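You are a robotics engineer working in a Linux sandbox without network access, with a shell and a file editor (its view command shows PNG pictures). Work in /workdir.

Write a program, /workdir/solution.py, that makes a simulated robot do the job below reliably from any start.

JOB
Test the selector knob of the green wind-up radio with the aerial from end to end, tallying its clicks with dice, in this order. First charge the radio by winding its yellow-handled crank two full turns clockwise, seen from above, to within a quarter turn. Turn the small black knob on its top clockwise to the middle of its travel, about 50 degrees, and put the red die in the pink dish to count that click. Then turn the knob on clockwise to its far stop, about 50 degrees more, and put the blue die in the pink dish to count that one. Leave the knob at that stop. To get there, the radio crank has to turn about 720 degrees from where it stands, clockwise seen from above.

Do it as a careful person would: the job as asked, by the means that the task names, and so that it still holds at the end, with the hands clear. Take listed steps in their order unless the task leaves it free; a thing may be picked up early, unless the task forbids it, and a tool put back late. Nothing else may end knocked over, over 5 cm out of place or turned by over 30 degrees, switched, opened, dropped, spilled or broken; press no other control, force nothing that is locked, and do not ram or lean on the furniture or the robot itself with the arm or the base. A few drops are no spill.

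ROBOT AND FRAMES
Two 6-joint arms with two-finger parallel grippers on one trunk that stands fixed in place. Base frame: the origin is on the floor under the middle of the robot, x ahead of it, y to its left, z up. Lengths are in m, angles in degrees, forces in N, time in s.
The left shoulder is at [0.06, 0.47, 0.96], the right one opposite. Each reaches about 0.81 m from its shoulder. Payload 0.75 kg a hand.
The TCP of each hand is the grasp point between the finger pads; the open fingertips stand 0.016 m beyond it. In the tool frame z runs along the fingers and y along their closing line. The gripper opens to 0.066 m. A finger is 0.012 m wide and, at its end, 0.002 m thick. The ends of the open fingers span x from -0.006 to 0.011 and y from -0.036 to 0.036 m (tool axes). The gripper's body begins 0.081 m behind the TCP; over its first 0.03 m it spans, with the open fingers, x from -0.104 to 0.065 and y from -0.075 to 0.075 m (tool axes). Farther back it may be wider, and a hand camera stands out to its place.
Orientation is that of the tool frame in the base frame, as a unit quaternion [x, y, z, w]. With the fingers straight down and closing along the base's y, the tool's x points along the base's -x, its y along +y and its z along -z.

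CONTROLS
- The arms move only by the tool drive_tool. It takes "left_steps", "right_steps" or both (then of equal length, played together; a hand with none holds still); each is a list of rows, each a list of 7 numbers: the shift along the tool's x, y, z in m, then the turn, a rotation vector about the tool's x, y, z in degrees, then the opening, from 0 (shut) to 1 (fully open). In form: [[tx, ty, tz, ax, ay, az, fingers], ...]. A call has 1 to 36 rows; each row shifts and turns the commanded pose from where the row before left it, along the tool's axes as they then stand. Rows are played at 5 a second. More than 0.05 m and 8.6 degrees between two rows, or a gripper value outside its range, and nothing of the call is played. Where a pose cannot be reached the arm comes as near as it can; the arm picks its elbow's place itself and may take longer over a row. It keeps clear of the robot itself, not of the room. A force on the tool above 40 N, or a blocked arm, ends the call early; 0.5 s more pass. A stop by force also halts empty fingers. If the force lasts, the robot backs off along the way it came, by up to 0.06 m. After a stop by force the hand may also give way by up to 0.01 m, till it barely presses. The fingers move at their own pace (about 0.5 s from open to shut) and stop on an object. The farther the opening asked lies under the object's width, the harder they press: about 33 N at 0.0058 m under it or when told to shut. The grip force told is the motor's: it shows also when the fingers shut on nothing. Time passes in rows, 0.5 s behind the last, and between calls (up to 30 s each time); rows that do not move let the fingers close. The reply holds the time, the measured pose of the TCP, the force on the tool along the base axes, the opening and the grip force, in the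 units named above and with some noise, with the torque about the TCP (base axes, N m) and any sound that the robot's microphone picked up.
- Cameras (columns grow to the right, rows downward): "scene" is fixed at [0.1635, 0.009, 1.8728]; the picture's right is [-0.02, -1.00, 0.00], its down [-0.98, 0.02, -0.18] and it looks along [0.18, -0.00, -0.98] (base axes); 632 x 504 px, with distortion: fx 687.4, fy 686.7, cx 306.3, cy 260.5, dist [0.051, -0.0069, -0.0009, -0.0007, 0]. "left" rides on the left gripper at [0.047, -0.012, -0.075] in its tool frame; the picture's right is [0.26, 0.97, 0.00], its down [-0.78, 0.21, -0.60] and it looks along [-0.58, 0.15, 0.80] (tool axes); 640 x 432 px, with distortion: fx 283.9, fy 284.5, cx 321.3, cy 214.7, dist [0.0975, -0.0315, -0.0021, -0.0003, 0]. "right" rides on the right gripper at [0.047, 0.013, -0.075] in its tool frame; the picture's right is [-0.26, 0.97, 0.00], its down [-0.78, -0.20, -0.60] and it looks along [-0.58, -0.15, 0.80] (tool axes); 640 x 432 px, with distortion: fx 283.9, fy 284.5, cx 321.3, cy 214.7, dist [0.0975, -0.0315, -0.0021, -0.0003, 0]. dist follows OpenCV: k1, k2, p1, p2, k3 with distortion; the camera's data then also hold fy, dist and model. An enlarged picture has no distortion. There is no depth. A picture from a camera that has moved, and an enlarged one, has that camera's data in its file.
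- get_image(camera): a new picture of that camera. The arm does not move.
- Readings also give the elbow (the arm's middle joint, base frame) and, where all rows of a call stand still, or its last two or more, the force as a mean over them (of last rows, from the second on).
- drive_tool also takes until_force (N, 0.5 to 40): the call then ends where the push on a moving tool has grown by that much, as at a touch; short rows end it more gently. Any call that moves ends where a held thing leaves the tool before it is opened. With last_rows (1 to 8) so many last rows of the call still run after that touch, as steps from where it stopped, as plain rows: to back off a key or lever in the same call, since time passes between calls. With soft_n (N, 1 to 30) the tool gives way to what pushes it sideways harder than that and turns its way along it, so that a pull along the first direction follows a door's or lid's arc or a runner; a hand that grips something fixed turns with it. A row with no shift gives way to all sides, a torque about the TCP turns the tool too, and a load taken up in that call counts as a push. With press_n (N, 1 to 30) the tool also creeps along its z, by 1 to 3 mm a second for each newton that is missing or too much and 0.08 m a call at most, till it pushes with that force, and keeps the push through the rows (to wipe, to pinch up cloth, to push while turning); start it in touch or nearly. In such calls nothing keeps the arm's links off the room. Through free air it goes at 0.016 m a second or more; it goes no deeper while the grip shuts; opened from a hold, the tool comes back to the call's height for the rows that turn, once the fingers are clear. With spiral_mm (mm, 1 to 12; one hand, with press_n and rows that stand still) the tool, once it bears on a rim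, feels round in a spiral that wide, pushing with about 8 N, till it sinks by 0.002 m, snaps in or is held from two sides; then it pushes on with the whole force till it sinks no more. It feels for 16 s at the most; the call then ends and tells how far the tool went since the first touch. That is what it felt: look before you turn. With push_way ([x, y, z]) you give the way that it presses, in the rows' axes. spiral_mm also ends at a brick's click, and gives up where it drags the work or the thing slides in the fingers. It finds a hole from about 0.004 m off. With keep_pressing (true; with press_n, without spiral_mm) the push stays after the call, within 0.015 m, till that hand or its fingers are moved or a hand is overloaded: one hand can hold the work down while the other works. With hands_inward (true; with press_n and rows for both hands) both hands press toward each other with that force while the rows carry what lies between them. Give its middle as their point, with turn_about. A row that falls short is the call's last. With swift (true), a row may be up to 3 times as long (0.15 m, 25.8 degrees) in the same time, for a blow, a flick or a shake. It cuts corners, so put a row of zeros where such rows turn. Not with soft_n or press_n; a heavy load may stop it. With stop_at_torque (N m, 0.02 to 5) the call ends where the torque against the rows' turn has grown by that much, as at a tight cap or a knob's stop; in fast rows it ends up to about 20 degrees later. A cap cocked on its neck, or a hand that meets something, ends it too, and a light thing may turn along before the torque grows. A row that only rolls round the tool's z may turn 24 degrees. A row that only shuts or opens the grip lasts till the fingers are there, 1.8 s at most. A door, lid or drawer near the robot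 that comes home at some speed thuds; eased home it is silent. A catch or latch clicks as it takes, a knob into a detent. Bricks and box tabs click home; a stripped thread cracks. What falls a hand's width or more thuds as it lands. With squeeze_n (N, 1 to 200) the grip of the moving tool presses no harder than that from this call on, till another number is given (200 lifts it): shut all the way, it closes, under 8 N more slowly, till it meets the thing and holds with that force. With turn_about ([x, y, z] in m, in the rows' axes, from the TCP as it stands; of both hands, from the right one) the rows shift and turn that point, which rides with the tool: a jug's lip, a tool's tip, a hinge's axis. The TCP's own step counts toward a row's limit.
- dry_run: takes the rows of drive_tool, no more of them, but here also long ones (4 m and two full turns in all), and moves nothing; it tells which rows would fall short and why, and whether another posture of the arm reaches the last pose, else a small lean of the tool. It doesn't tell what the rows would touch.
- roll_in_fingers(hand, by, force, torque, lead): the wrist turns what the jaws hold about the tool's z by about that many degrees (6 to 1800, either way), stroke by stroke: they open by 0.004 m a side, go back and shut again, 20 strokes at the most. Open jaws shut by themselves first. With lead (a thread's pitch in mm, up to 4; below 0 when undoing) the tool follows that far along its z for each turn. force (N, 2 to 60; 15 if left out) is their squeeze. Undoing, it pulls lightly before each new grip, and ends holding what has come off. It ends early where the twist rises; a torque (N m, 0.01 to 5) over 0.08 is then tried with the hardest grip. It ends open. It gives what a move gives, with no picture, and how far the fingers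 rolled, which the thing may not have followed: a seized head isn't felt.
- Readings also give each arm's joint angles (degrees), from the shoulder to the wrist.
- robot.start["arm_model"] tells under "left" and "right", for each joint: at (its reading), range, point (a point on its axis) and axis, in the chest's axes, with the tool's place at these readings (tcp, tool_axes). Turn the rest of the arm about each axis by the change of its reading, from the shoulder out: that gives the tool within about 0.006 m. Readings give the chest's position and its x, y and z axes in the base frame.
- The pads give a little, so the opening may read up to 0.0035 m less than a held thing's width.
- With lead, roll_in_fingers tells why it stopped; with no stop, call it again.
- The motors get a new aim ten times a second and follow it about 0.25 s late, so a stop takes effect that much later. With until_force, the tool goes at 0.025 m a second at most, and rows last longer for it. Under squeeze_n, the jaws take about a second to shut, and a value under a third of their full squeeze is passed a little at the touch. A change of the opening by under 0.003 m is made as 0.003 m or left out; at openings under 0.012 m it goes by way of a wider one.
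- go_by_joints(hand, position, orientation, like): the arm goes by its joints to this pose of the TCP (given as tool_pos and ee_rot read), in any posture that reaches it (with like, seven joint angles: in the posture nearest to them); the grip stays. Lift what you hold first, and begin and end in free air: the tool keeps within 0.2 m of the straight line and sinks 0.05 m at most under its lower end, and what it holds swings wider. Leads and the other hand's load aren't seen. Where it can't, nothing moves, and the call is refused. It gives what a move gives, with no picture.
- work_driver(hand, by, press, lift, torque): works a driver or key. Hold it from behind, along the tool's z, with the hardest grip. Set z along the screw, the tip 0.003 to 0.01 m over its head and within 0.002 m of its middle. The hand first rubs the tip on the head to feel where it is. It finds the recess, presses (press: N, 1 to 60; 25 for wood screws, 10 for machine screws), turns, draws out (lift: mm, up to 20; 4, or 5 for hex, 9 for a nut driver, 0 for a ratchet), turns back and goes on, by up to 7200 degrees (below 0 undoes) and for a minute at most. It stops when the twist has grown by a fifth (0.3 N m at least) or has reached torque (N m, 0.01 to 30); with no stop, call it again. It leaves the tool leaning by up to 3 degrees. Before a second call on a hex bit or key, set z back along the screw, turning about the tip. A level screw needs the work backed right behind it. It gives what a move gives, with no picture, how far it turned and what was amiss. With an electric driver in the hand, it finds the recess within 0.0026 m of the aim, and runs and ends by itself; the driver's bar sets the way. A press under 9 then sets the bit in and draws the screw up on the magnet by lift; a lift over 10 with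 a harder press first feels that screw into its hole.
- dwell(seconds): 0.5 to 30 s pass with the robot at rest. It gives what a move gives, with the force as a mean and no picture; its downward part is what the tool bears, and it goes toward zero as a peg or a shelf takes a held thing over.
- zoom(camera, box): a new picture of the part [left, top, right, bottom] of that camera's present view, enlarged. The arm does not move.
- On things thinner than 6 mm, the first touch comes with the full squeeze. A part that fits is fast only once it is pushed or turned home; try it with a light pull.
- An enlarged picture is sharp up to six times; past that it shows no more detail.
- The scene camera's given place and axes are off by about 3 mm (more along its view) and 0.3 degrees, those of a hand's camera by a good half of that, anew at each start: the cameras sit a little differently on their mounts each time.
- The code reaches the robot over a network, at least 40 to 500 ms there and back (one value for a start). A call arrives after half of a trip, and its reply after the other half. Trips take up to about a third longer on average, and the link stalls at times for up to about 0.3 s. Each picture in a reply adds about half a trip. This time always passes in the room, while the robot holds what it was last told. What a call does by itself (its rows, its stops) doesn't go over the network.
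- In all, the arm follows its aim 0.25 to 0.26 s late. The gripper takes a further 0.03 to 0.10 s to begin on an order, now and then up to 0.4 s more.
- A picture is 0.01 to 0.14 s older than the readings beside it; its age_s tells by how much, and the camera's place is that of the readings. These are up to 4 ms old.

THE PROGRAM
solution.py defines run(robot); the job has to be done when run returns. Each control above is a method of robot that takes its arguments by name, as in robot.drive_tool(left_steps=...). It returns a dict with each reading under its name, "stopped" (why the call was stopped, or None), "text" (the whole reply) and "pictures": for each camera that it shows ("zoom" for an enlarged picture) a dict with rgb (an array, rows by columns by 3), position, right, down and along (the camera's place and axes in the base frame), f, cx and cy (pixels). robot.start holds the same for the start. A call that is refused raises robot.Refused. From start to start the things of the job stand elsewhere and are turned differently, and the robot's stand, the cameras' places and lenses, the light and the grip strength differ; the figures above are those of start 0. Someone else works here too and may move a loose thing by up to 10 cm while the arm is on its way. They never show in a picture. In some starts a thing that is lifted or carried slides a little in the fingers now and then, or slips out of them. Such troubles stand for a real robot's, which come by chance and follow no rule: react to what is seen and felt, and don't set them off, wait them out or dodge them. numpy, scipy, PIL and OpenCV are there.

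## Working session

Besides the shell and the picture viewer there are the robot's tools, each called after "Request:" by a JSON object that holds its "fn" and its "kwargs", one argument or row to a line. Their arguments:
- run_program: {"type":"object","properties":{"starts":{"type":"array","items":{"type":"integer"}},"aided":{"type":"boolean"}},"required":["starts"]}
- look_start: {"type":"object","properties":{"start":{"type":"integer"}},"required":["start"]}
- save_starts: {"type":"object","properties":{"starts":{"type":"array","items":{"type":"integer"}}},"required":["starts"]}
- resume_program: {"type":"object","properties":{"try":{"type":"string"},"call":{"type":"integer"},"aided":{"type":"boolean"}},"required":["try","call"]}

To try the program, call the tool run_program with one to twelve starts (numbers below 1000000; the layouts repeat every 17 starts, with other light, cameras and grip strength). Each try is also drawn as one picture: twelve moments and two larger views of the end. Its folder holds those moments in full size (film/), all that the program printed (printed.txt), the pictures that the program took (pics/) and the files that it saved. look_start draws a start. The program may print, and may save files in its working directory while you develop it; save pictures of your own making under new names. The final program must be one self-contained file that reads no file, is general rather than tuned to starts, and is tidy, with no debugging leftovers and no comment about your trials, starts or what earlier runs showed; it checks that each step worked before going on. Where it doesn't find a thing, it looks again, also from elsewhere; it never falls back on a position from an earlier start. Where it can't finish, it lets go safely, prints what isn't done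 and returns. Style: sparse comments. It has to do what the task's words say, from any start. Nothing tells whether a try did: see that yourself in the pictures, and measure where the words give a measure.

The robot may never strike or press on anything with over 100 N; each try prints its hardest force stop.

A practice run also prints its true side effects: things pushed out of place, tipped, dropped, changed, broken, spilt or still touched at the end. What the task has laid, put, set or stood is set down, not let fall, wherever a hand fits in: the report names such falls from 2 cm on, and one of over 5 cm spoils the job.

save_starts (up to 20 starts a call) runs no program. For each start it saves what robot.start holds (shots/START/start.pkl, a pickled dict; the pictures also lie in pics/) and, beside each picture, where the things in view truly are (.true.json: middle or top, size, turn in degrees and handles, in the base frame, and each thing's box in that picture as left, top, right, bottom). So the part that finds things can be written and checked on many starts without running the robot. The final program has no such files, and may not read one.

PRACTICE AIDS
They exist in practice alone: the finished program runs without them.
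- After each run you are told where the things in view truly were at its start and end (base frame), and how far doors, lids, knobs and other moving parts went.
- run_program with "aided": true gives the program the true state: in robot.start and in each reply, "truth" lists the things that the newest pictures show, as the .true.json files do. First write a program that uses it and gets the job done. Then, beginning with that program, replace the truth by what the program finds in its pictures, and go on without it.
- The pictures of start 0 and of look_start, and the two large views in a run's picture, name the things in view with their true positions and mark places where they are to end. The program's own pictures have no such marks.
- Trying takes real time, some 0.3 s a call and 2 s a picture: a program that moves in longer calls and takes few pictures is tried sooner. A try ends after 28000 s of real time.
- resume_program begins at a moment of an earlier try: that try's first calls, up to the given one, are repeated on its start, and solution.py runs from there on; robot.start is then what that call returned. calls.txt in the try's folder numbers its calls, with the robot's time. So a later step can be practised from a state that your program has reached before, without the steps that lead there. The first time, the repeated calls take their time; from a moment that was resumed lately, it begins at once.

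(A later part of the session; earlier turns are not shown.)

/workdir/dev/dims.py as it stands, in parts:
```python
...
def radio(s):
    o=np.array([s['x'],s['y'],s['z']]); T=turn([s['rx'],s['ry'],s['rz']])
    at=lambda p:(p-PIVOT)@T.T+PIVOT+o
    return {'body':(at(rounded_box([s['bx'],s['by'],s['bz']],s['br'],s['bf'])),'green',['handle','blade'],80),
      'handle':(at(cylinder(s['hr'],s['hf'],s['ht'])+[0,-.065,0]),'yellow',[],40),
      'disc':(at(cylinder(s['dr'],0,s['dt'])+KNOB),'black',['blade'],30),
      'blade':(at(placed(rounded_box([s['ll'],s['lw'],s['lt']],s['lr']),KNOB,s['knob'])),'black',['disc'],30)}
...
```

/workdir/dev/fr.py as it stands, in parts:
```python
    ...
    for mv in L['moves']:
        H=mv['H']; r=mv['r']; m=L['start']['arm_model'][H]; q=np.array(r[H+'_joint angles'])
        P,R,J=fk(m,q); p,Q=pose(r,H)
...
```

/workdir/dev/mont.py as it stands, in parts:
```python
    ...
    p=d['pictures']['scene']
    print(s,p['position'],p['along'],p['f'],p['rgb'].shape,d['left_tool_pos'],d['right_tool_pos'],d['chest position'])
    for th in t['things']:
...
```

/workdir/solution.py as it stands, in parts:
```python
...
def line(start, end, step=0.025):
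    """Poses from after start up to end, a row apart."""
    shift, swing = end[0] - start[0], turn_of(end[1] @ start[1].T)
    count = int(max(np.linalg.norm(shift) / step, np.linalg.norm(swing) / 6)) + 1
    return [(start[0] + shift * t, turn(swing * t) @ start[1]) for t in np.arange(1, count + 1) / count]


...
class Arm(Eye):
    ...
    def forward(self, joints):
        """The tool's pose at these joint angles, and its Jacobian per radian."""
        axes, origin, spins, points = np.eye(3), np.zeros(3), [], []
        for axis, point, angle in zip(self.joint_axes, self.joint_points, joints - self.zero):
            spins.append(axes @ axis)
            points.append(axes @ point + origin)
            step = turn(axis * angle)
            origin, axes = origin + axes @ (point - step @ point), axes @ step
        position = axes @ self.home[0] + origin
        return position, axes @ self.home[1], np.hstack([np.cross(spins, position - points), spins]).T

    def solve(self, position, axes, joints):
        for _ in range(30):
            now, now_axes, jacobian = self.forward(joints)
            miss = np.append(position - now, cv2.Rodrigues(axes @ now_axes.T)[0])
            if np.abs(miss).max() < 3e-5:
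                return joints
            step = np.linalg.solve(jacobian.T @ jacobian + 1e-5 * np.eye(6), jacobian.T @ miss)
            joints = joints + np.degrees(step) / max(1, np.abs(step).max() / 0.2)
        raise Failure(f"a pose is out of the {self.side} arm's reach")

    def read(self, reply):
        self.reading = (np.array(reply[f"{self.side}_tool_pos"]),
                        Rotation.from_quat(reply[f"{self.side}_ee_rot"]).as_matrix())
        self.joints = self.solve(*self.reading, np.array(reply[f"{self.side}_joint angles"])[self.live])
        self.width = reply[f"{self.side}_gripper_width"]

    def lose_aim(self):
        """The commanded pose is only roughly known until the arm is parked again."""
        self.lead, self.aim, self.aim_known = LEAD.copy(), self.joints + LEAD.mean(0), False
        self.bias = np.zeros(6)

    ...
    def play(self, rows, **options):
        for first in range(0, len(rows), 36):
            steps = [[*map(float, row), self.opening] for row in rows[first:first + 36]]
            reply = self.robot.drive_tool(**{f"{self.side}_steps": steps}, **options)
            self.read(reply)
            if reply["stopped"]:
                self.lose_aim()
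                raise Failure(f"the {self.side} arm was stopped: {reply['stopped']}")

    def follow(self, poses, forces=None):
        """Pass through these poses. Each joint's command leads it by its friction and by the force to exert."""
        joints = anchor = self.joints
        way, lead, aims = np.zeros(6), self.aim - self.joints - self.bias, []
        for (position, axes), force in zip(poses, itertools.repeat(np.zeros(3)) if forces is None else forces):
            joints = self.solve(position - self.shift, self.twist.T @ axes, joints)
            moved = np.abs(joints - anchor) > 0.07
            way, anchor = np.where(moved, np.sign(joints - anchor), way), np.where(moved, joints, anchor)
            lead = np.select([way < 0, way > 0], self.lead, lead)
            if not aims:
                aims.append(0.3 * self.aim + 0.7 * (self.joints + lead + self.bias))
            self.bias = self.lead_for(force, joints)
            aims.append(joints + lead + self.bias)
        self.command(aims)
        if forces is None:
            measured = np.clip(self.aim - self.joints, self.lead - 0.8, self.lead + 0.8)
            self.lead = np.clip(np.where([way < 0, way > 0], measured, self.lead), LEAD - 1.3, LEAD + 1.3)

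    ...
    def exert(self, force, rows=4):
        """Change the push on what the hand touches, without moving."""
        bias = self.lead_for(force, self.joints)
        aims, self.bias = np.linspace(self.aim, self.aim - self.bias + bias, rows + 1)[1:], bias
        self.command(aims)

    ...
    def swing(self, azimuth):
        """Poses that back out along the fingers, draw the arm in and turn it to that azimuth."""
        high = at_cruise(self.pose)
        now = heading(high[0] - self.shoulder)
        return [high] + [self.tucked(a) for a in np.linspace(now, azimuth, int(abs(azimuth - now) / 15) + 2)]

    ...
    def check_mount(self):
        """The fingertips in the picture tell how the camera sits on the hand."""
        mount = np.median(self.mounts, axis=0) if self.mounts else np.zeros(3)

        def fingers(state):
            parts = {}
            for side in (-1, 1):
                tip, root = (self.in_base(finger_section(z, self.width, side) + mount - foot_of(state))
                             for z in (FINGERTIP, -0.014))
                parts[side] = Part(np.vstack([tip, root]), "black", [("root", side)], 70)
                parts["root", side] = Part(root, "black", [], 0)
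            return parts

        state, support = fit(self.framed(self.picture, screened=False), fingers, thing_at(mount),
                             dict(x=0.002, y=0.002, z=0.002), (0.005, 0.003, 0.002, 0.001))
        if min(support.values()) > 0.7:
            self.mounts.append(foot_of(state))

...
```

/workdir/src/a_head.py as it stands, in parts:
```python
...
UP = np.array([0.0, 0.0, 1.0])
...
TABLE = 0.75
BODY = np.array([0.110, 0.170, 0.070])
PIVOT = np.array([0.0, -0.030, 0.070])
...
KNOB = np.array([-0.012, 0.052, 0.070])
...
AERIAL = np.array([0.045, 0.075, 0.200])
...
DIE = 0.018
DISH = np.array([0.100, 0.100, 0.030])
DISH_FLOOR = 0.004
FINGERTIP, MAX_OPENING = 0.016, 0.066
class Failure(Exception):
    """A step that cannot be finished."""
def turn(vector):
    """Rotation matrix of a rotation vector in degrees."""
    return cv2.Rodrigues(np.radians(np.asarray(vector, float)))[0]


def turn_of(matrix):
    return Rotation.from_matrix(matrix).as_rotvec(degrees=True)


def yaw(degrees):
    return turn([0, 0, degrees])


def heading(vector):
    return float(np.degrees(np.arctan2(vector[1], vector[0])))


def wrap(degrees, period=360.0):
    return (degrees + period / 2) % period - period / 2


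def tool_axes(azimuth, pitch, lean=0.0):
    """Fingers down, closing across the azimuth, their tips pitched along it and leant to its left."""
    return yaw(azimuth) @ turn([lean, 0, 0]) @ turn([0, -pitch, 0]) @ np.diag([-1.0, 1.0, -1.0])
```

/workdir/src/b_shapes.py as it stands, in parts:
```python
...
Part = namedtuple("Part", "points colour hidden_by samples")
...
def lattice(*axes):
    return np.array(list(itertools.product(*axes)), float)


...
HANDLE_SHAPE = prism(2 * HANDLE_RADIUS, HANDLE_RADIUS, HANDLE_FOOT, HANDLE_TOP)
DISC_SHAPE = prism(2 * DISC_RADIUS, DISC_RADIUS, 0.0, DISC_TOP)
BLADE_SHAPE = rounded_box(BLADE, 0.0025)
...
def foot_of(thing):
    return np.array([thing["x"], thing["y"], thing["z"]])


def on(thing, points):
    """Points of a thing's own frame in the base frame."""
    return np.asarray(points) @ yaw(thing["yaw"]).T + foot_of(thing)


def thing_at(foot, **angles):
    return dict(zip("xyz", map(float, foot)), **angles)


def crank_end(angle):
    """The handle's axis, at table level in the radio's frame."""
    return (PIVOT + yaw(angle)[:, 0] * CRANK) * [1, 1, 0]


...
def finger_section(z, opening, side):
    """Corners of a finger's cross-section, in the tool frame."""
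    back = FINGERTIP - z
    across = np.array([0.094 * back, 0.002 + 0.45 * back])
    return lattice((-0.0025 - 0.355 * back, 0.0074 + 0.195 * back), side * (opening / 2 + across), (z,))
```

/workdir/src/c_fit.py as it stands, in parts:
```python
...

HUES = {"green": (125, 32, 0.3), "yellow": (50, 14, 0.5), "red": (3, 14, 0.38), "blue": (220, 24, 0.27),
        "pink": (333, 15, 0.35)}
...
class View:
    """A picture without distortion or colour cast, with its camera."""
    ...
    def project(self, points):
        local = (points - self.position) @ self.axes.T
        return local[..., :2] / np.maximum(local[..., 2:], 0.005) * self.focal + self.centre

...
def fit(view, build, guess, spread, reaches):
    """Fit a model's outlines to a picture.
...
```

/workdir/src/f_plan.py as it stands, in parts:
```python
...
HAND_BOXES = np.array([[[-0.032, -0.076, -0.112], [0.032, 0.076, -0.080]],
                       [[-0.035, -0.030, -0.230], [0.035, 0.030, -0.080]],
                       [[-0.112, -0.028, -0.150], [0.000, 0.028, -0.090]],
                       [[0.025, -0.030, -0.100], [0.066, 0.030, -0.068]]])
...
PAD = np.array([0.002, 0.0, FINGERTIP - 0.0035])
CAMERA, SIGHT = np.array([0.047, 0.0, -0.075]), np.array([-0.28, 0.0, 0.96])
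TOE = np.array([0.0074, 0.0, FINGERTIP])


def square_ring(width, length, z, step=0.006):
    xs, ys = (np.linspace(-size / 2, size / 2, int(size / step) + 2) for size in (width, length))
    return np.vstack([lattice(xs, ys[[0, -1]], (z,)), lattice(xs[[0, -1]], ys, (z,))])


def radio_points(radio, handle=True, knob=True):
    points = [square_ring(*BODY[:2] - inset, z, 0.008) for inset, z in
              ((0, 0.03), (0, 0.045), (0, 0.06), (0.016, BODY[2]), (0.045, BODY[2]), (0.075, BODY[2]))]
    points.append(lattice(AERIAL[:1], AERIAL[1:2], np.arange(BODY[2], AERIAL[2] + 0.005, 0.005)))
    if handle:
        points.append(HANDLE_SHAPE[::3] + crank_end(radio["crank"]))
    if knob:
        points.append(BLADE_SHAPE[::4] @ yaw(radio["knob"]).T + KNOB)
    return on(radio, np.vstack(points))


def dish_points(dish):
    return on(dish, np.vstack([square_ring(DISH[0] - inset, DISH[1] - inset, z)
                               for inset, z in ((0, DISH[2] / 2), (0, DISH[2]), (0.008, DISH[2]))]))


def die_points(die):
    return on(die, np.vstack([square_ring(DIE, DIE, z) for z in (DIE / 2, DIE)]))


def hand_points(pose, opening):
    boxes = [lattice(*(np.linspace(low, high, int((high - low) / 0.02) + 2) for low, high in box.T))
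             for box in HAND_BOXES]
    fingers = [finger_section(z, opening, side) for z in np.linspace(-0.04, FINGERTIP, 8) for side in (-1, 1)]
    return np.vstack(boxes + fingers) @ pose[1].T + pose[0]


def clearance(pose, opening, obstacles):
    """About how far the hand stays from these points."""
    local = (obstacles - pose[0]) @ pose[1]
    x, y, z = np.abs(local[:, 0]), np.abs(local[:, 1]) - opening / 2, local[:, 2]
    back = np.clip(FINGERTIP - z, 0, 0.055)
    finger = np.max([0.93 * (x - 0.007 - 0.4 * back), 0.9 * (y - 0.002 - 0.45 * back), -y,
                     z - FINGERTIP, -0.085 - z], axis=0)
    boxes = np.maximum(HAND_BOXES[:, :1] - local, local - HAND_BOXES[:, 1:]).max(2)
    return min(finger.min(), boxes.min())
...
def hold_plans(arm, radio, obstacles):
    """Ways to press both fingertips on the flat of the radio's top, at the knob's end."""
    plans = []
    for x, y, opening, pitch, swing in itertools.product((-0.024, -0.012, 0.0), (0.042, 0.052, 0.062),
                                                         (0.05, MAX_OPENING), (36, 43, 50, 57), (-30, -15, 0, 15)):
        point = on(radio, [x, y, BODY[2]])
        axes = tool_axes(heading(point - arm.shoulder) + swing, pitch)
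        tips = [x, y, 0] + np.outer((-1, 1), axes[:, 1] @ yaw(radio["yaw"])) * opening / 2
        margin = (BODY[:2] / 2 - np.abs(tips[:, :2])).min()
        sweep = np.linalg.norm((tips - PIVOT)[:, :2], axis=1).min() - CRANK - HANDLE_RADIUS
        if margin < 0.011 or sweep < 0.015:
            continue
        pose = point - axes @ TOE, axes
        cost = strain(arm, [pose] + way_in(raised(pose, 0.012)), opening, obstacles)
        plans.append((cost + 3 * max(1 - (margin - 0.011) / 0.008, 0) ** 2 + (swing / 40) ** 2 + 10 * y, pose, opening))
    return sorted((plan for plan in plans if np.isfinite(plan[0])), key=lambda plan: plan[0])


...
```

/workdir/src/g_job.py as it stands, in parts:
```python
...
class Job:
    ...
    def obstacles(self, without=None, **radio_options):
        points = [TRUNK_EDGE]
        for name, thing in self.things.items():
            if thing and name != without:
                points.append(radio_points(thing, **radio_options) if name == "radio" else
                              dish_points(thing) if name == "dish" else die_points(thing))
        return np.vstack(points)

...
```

```bash
cd /workdir && sed -i 's/"blue": (220, 24, 0.27)/"blue": (220, 24, 0.23)/' src/c_fit.py && cat > src/e_arm.py <<'E'

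# ---------------------------------------------------------------- arms

# Degrees by which each joint's command has to lead it, moving down and up its range.
LEAD = np.array([[-0.2, -2.0, -0.8, -0.2, -0.25, -0.2], [0.2, -0.15, 0.15, 0.2, 0.25, 0.2]])
# N m for each further degree of lead.
STIFFNESS = np.array([2.5, 3.7, 3.7, 1.0, 1.0, 0.45])
# Degrees by which the joints' readings may be off.
OFFSET_SPREAD = np.array([2.0, 1.6, 2.0, 4.0, 4.0, 4.0])
CRUISE = TABLE + 0.27
TUCK_RADIUS, TUCK_HEIGHT, PARK_AZIMUTH = 0.35, TABLE + 0.32, 42.0


def line(start, end, step=0.025):
    """Poses from after start up to end, a row apart."""
    shift, swing = end[0] - start[0], turn_of(end[1] @ start[1].T)
    count = int(max(np.linalg.norm(shift) / step, np.linalg.norm(swing) / 6)) + 1
    return [(start[0] + shift * t, turn(swing * t) @ start[1]) for t in np.arange(1, count + 1) / count]


def path(*poses, step=0.025):
    return [pose for start, end in zip(poses, poses[1:]) for pose in line(start, end, step)]


def backed(pose, distance):
    return pose[0] - distance * pose[1][:, 2], pose[1]


def raised(pose, height):
    return pose[0] + height * UP, pose[1]


def at_cruise(pose):
    return backed(pose, max(CRUISE - pose[0][2], 0) / max(-pose[1][2, 2], 0.5))


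class Arm(Eye):
    """An arm and its camera. Poses are the readings, corrected by joint offsets which that camera measures."""

    level_spread = 0.006

    def __init__(self, robot, side):
        super().__init__(robot, side)
        model, chest = robot.start["arm_model"][side], np.array(robot.start["chest position"])
        self.side = side
        self.live = [i for i, (low, high) in enumerate(model["range"]) if high > low]
        self.zero, self.joint_axes = np.array(model["at"])[self.live], np.array(model["axis"])[self.live]
        self.joint_points = np.array(model["point"])[self.live] + chest
        self.home = chest + model["tcp"], Rotation.from_matrix(np.array(model["tool_axes"]).T).as_matrix()
        self.shoulder, elbow, wrist = self.joint_points[[1, 2, 4]]
        self.span = np.linalg.norm(elbow - self.shoulder) + np.linalg.norm(wrist - elbow)
        self.hand_length = np.linalg.norm(self.home[0] - wrist)
        self.offsets, self.calibrated, self.mounts = np.zeros(6), False, []
        self.opening, self.held = 1.0, None
        self.read(robot.start)
        self.lose_aim()

    def forward(self, joints):
        """The tool's pose at these joint angles, and its Jacobian per radian."""
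        axes, origin, spins, points = np.eye(3), np.zeros(3), [], []
        for axis, point, angle in zip(self.joint_axes, self.joint_points, joints - self.zero):
            spins.append(axes @ axis)
            points.append(axes @ point + origin)
            step = turn(axis * angle)
            origin, axes = origin + axes @ (point - step @ point), axes @ step
        position = axes @ self.home[0] + origin
        return position, axes @ self.home[1], np.hstack([np.cross(spins, position - points), spins]).T

    def solve(self, position, axes, joints):
        for _ in range(40):
            now, now_axes, jacobian = self.forward(joints)
            miss = np.append(position - now, cv2.Rodrigues(axes @ now_axes.T)[0])
            if np.abs(miss).max() < 3e-5:
                break
            step = np.linalg.solve(jacobian.T @ jacobian + 1e-5 * np.eye(6), jacobian.T @ miss)
            joints = joints + np.degrees(step) / max(1, np.abs(step).max() / 0.2)
        if np.abs(miss).max() > 0.003:
            raise Failure(f"a pose is out of the {self.side} arm's reach")
        return joints

    def read(self, reply):
        self.reading = (np.array(reply[f"{self.side}_tool_pos"]),
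                        Rotation.from_quat(reply[f"{self.side}_ee_rot"]).as_matrix())
        self.joints = self.solve(*self.reading, np.array(reply[f"{self.side}_joint angles"])[self.live])
        self.width, self.force = reply[f"{self.side}_gripper_width"], reply[f"{self.side}_contact_force"]

    def lose_aim(self):
        """The commanded pose is only roughly known until the arm is parked again."""
        self.lead, self.aim, self.aim_known = LEAD.copy(), self.joints + LEAD.mean(0), False
        self.bias = np.zeros(6)

    @property
    def pose(self):
        return self.forward(self.joints + self.offsets)[:2]

    def azimuth_to(self, point):
        return heading(point - self.shoulder)

    # Moving

    def play(self, rows, **options):
        for first in range(0, len(rows), 36):
            steps = [[*map(float, row), self.opening] for row in rows[first:first + 36]]
            reply = self.robot.drive_tool(**{f"{self.side}_steps": steps}, **options)
            self.read(reply)
            if reply["stopped"]:
                self.lose_aim()
                raise Failure(f"the {self.side} arm was {reply['stopped']}")

    def command(self, aims):
        rows, last = [], self.forward(self.aim)[:2]
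        for aim in aims:
            for pose in line(last, self.forward(aim)[:2], 0.045):
                rows.append(np.append(last[1].T @ (pose[0] - last[0]), turn_of(last[1].T @ pose[1])))
                last = pose
        self.aim = aims[-1]
        self.play(rows + [np.zeros(6)])

    def lead_for(self, force, joints):
        return self.forward(joints)[2][:3].T @ force / STIFFNESS

    def follow(self, poses, forces=None):
        """Pass through these poses. Each joint's command leads it by its friction and by the force to exert."""
        joints = anchor = self.joints
        way, lead, aims = np.zeros(6), self.aim - self.joints - self.bias, []
        for pose, force in zip(poses, itertools.repeat(np.zeros(3)) if forces is None else forces):
            joints = self.solve(*pose, joints + self.offsets) - self.offsets
            moved = np.abs(joints - anchor) > 0.07
            way, anchor = np.where(moved, np.sign(joints - anchor), way), np.where(moved, joints, anchor)
            lead = np.select([way < 0, way > 0], self.lead, lead)
            if not aims:
                aims.append(0.3 * self.aim + 0.7 * (self.joints + lead + self.bias))
            self.bias = self.lead_for(force, joints)
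            aims.append(joints + lead + self.bias)
        self.command(aims)
        if forces is None:
            measured = np.clip(self.aim - self.joints, self.lead - 0.8, self.lead + 0.8)
            self.lead = np.clip(np.where([way < 0, way > 0], measured, self.lead), LEAD - 1.3, LEAD + 1.3)

    def exert(self, force):
        """Change the push on what the hand touches, without moving."""
        lead = np.clip(self.aim - self.bias - self.joints, self.lead.min(0), self.lead.max(0))
        self.bias = self.lead_for(force, self.joints)
        self.command(np.linspace(self.aim, self.joints + lead + self.bias, 4)[1:])

    def relax(self):
        self.exert(np.zeros(3))

    def move(self, *poses, step=0.025):
        self.follow(path(self.pose, *poses, step=step))

    def off(self, pose):
        position, axes = self.pose
        return max(np.linalg.norm(pose[0] - position), 0.0006 * np.linalg.norm(turn_of(pose[1] @ axes.T)))

    def settle(self, pose, tolerance=0.0012, tries=4):
        for _ in range(tries):
            if self.off(pose) < tolerance:
                break
            self.move(pose, step=0.008)
        if self.off(pose) > tolerance + 0.006:
            raise Failure(f"the {self.side} hand does not get to its place")

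    def tucked(self, azimuth):
        position = (self.shoulder + TUCK_RADIUS * yaw(azimuth)[:, 0]) * [1, 1, 0] + TUCK_HEIGHT * UP
        return position, tool_axes(azimuth, 0)

    def swing(self, azimuth):
        """Poses that back out along the fingers, draw the arm in and turn it to that azimuth."""
        high = at_cruise(self.pose)
        now = self.azimuth_to(high[0])
        return [high] + [self.tucked(a) for a in np.linspace(now, azimuth, int(abs(azimuth - now) / 15) + 2)]

    def travel(self, pose):
        high = at_cruise(pose)
        way = self.swing(self.azimuth_to(high[0]))
        self.move(*(way if len(way) > 4 else way[:1]), high)
        self.move(pose)

    def park(self):
        azimuth = PARK_AZIMUTH if self.side == "left" else -PARK_AZIMUTH
        position, axes = self.tucked(azimuth)
        if np.linalg.norm(position - self.pose[0]) > 0.06:
            self.move(*self.swing(azimuth))
        if not self.aim_known:
            like = np.zeros(7)
            like[self.live] = self.solve(position, axes, self.joints)
            self.read(self.robot.go_by_joints(hand=self.side, position=position.tolist(), like=like.tolist(),
                                              orientation=Rotation.from_matrix(axes).as_quat().tolist()))
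            self.aim, self.aim_known = like[self.live], True
        self.lead = LEAD.copy()

    def open(self, width):
        self.opening, self.held = min(width / MAX_OPENING, 1.0), None
        self.play([np.zeros(6)] * 2)

    def grip(self, force, least, most, what):
        self.opening = 0.0
        self.play([np.zeros(6)] * 4, squeeze_n=force)
        if not least < self.width < most:
            raise Failure(f"the fingers did not close on {what}")

    # Seeing

    def in_base(self, points):
        position, axes = self.pose
        return points @ axes.T + position

    @property
    def mount(self):
        return np.median(self.mounts, axis=0) if self.mounts else np.zeros(3)

    def framed(self, picture, gains=None):
        view = View(picture, gains)
        view.position = self.in_base((view.position - self.reading[0]) @ self.reading[1] + self.mount)
        view.axes = view.axes @ self.reading[1] @ self.pose[1].T
        screens = [np.vstack([finger_section(z, self.width, side) for z in (FINGERTIP, -0.045)]) for side in (-1, 1)]
        screens += [] if self.held is None else [self.held]
        view.screens = [view.project(self.in_base(points)) for points in screens]
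        return view

    def check_mount(self):
        """The fingertips in the picture tell how the camera sits on the hand."""
        view, mount = self.view(), self.mount
        position, axes = self.pose

        def fingers(state):
            parts = {}
            for side in (-1, 1):
                tip, root = ((finger_section(z, self.width, side) + mount - foot_of(state)) @ axes.T + position
                             for z in (FINGERTIP, -0.014))
                parts[side] = Part(np.vstack([tip, root]), "black", [("root", side)], 70)
                parts["root", side] = Part(root, "black", [], 0)
            return parts

        view.screens = []
        state, support = fit(view, fingers, thing_at(mount), dict(x=0.002, y=0.002, z=0.002),
                             (0.005, 0.003, 0.002, 0.001))
        if min(support.values()) > 0.7:
            self.mounts.append(foot_of(state))

    def align(self, view, build, thing, spread, reaches, trust, nudge=(0, 0, 0, 0, 0, 0)):
        """Fit a thing and the joint offsets to a view. Returns the thing, its support and the offsets."""
        position, axes = self.pose

        def offsets(state):
            return self.offsets + [state[joint] for joint in range(6)]

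        def seen(state):
            true_position, true_axes, _ = self.forward(self.joints + offsets(state))
            return {name: part._replace(points=(part.points - true_position) @ true_axes @ axes.T + position)
                    for name, part in build(state).items()}

        state, support = fit(view, seen, {**thing, **dict(enumerate(nudge))},
                             {**spread, **dict(enumerate(OFFSET_SPREAD / trust))}, reaches)
        return {key: state[key] for key in thing}, support, offsets(state)
E
python3 - <<'E'
s=open('/workdir/src/f_plan.py').read()
head=s[:s.index('def square_ring')]
body='''def square_ring(width, length, z, step=0.006):
    xs, ys = (np.linspace(-size / 2, size / 2, int(size / step) + 2) for size in (width, length))
    return np.vstack([lattice(xs, ys[[0, -1]], (z,)), lattice(xs[[0, -1]], ys, (z,))])


def radio_points(radio, touching=None):
    """Points on the radio, without the part that is to be touched."""
    rings = ((0, 0.03), (0, 0.045), (0, 0.06), (0.016, BODY[2]), (0.045, BODY[2]), (0.075, BODY[2]))
    points = [square_ring(*BODY[:2] - inset, z, 0.008) for inset, z in (rings[:2] if touching == "top" else rings)]
    points.append(lattice(AERIAL[:1], AERIAL[1:2], np.arange(BODY[2], AERIAL[2] + 0.005, 0.005)))
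    if touching != "handle":
        points.append(HANDLE_SHAPE[::3] + crank_end(radio["crank"]))
    if touching != "knob":
        points.append(BLADE_SHAPE[::4] @ yaw(radio["knob"]).T + KNOB)
        points.append(DISC_SHAPE[30::2] + KNOB)
    points = np.vstack(points)
    if touching == "knob":
        points = points[(points[:, 2] > BODY[2]) | (np.linalg.norm((points - KNOB)[:, :2], axis=1) > 0.035)]
    return on(radio, points)


def dish_points(dish):
    return on(dish, np.vstack([square_ring(DISH[0] - inset, DISH[1] - inset, z)
                               for inset, z in ((0, DISH[2] / 2), (0, DISH[2]), (0.008, DISH[2]))]))


def die_points(die):
    return on(die, np.vstack([square_ring(DIE, DIE, z) for z in (DIE / 2, DIE)]))


def hand_points(pose, opening):
    boxes = [lattice(*(np.linspace(low, high, int((high - low) / 0.02) + 2) for low, high in box.T))
             for box in HAND_BOXES]
    fingers = [finger_section(z, opening, side) for z in np.linspace(-0.04, FINGERTIP, 8) for side in (-1, 1)]
    return np.vstack(boxes + fingers) @ pose[1].T + pose[0]


def clearance(pose, opening, points):
    """About how far the hand stays from these points."""
    local = (points - pose[0]) @ pose[1]
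    local = local[np.abs(local[:, 1]) < 0.11].T
    x, y, z = np.abs(local[0]), np.abs(local[1]) - opening / 2, local[2]
    back = np.clip(FINGERTIP - z, 0, 0.055)
    gaps = [np.max([0.93 * (x - 0.007 - 0.4 * back), 0.9 * (y - 0.002 - 0.45 * back), -y,
                    z - FINGERTIP, -0.085 - z], axis=0)]
    gaps += [np.maximum(low[:, None] - local, local - high[:, None]).max(0) for low, high in HAND_BOXES]
    return np.min(gaps, initial=0.034)


def wrist_bend(arm, pose):
    """The angle between forearm and fingers; the wrist swings wildly where it is small."""
    way = backed(pose, arm.hand_length)[0] - arm.shoulder
    droop = np.degrees(np.arccos(min(np.linalg.norm(way) / arm.span, 1)) - np.arctan2(way[2], np.hypot(*way[:2])))
    forearm = (yaw(heading(way)) @ turn([0, droop, 0]))[:, 0]
    return np.degrees(np.arccos(np.clip(forearm @ pose[1][:, 2], -1, 1)))


def strain(arm, poses, opening, obstacles, wanted=0.015):
    """A cost for poses that stretch the arm, wind its wrist or come near things; infinite if they can't be."""
    reach = max(np.linalg.norm(backed(pose, arm.hand_length)[0] - arm.shoulder) for pose in poses)
    roll = max(abs(wrap(heading(pose[1][:, 1]) - 90 - arm.azimuth_to(pose[0]))) for pose in poses)
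    if reach > arm.span - 0.012 or roll > 130:
        return np.inf
    gap = min(clearance(pose, opening, obstacles.known) for pose in poses)
    if gap < 0.001:
        return np.inf
    clutter = np.clip(1 - min(clearance(pose, opening, obstacles.clutter) for pose in poses) / 0.02, 0, 1.3)
    bend = min(wrist_bend(arm, pose) for pose in poses)
    return ((max(reach - arm.span + 0.06, 0) / 0.025) ** 2 + (roll / 90) ** 2 + (max(22 - bend, 0) / 10) ** 2
            + 10 * max(1 - gap / wanted, 0) ** 2 + 4 * clutter ** 2)


def ranked(plans):
    """The feasible ones of (cost, ...) tuples, the cheapest first."""
    return sorted((plan for plan in plans if np.isfinite(plan[0])), key=lambda plan: plan[0])


def cheapest(plans, what):
    plans = ranked(plans)
    if not plans:
        raise Failure(f"there is no clear way to {what}")
    return plans[0][1:]


def least_cost(plans):
    return min((plan[0] for plan in plans), default=np.inf)


def holding(point, axes):
    """The pose that has this point between the fingertips."""
    return point - axes @ PAD, axes


def looking_at(point, axes, distance):
    """The pose whose camera sees this point from that far, clear of the fingers."""
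    return point - axes @ (CAMERA + distance * SIGHT), axes


def way_in(pose):
    return [backed(pose, distance) for distance in (0, 0.015, 0.035, 0.06, 0.09, 0.13, 0.18)]


def pressing(radio, spot, azimuth, pitch):
    axes = tool_axes(radio["yaw"] + azimuth, pitch)
    return on(radio, spot) - axes @ TOE, axes


def hold_plans(arm, radio, obstacles):
    """Ways to press both fingertips on the flat of the radio's top, astride the knob."""
    for x, y, pitch, swing in itertools.product((-0.016, -0.01), (0.044, 0.052, 0.058), (43, 50, 57),
                                                (-25, -15, -5, 5)):
        spot = np.array([x, y, BODY[2]])
        azimuth = arm.azimuth_to(on(radio, spot)) + swing - radio["yaw"]
        tips = spot + np.outer((-0.5, 0.5), yaw(azimuth)[:, 1]) * HOLD_OPENING
        margin = (BODY[:2] / 2 - np.abs(tips[:, :2])).min()
        if margin > 0.011:
            pose = pressing(radio, spot, azimuth, pitch)
            cost = strain(arm, [pose] + way_in(raised(pose, 0.012)), HOLD_OPENING, obstacles)
            yield cost + 3 * max(1 - (margin - 0.011) / 0.008, 0) ** 2 + (swing / 40) ** 2 + 30 * y, spot, azimuth, pitch


def at_handle(radio, angle, azimuth, pitch):
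    axes = tool_axes(azimuth, pitch)
    return holding(on(radio, crank_end(angle) + 0.104 * UP) + 0.003 * axes[:, 2], axes)


def stroke_plans(arm, radio, angle, sweep, obstacles, coming_from=None):
    """Ways to carry the handle round by that sweep while the hand turns with it."""
    for pitch, swing in itertools.product((20, 28, 36, 44), range(0, 91, 10)):
        azimuth = arm.azimuth_to(on(radio, PIVOT)) + swing
        poses = [at_handle(radio, angle - a, azimuth - a, pitch) for a in np.linspace(0, sweep, 4)]
        poses += way_in(poses[0])[2:] if coming_from is None else line(coming_from, poses[0])[3::4]
        yield strain(arm, poses, 0.03, obstacles, 0.022) + (pitch / 40) ** 2, azimuth, pitch


def at_knob(radio, angle, pitch, lean):
    return holding(on(radio, KNOB + 0.0135 * UP), tool_axes(radio["yaw"] + angle, pitch, lean))


def knob_plans(arm, radio, end, obstacles):
    for pitch, lean in itertools.product(range(0, 51, 10), range(-24, 25, 6)):
        poses = [at_knob(radio, angle, pitch, lean) for angle in np.linspace(radio["knob"], end, 5)]
        poses += way_in(poses[0])[2:] + way_in(poses[-1])[2:]
        yield strain(arm, poses, KNOB_OPENING, obstacles) + (lean / 16) ** 2 + ((pitch - 15) / 30) ** 2, arm, pitch, lean


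def at_die(die, azimuth, pitch):
    """The pose on the pair of faces that lies nearest to that azimuth."""
    return holding(on(die, DIE / 2 * UP), tool_axes(azimuth + wrap(die["yaw"] - azimuth, 90), pitch))


def pick_plans(arm, die, obstacles):
    for side, pitch, opening in itertools.product(range(4), range(0, 41, 8), (0.04, 0.03)):
        azimuth = die["yaw"] + 90 * side
        pose = at_die(die, azimuth, pitch)
        cost = strain(arm, way_in(pose) + [raised(pose, CARRY)], opening, obstacles, 0.012)
        yield cost + ((pitch - 16) / 30) ** 2 + 40 * (0.04 - opening), arm, azimuth, pitch, opening


def in_dish(dish, spot, azimuth, pitch):
    return holding(on(dish, spot + (DISH_FLOOR + DIE / 2) * UP), tool_axes(azimuth, pitch))


def place_plans(arm, dish, held_pitch, obstacles, taken):
    """Ways to set a die, taken at that pitch, on a free spot of the dish's floor."""
    for spot in lattice((-0.02, 0, 0.02), (-0.02, 0, 0.02), (0,)):
        room = min((np.linalg.norm((on(dish, spot) - foot_of(die))[:2]) for die in taken), default=np.inf)
        if room < 0.027:
            continue
        # The first die leaves the middle free for the second.
        liking = 3 * max(1 - (room - 0.027) / 0.015, 0) + (0 if taken else 1.5 - 50 * np.linalg.norm(spot))
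        for swing, tilt in itertools.product((-40, -20, 0, 20, 40), (0, 10, 20)):
            azimuth = arm.azimuth_to(foot_of(dish)) + swing
            pose = in_dish(dish, spot, azimuth, held_pitch + tilt)
            poses = [pose, raised(pose, 0.02), raised(pose, CARRY), backed(raised(pose, CARRY), 0.06)]
            cost = strain(arm, poses, RELEASE_OPENING, obstacles, 0.012)
            yield cost + liking + (tilt / 10) ** 2 + (swing / 60) ** 2, spot, azimuth, held_pitch + tilt


def carry_plans(arm, start, end, obstacles):
    """Low ways from one pose to another, straight or bent round what stands between."""
    for dx, dy in itertools.product((0, -0.05, -0.1, -0.15), (0, -0.06, 0.06)):
        middle = (start[0] + end[0]) / 2 + (dx, dy, 0), turn(turn_of(end[1] @ start[1].T) / 2) @ start[1]
        poses = path(start, middle, end, step=0.015)
        load = min(np.linalg.norm(obstacles.known - pose[0] - pose[1] @ PAD, axis=1).min() for pose in poses)
        cost = strain(arm, poses, DIE, obstacles, 0.02) + 10 * max(1 - load / 0.025, 0) ** 2
        yield cost + 8 * np.hypot(dx, dy), middle
'''
head=head.replace('''TOE = np.array([0.0074, 0.0, FINGERTIP])
''','''TOE = np.array([0.0074, 0.0, FINGERTIP])
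HOLD_OPENING, CRANK_OPENING, KNOB_OPENING, RELEASE_OPENING = 0.056, 0.034, 0.026, 0.027
CARRY = DISH[2] + 0.013

Obstacles = namedtuple("Obstacles", "known clutter")
''')
open('/workdir/src/f_plan.py','w').write(head+body)
print(head)
E
```

```text
# ---------------------------------------------------------------- planning

# The gripper's rail, wrist, outrigger and camera as boxes in the tool frame.
HAND_BOXES = np.array([[[-0.032, -0.076, -0.112], [0.032, 0.076, -0.080]],
                       [[-0.035, -0.030, -0.230], [0.035, 0.030, -0.080]],
                       [[-0.112, -0.028, -0.150], [0.000, 0.028, -0.090]],
                       [[0.025, -0.030, -0.100], [0.066, 0.030, -0.068]]])
TRUNK_EDGE = lattice((0.125, 0.150, 0.175), np.arange(-0.5, 0.5, 0.015), (0.835,))
PAD = np.array([0.002, 0.0, FINGERTIP - 0.0035])
CAMERA, SIGHT = np.array([0.047, 0.0, -0.075]), np.array([-0.28, 0.0, 0.96])
TOE = np.array([0.0074, 0.0, FINGERTIP])
HOLD_OPENING, CRANK_OPENING, KNOB_OPENING, RELEASE_OPENING = 0.056, 0.034, 0.026, 0.027
CARRY = DISH[2] + 0.013

Obstacles = namedtuple("Obstacles", "known clutter")
```

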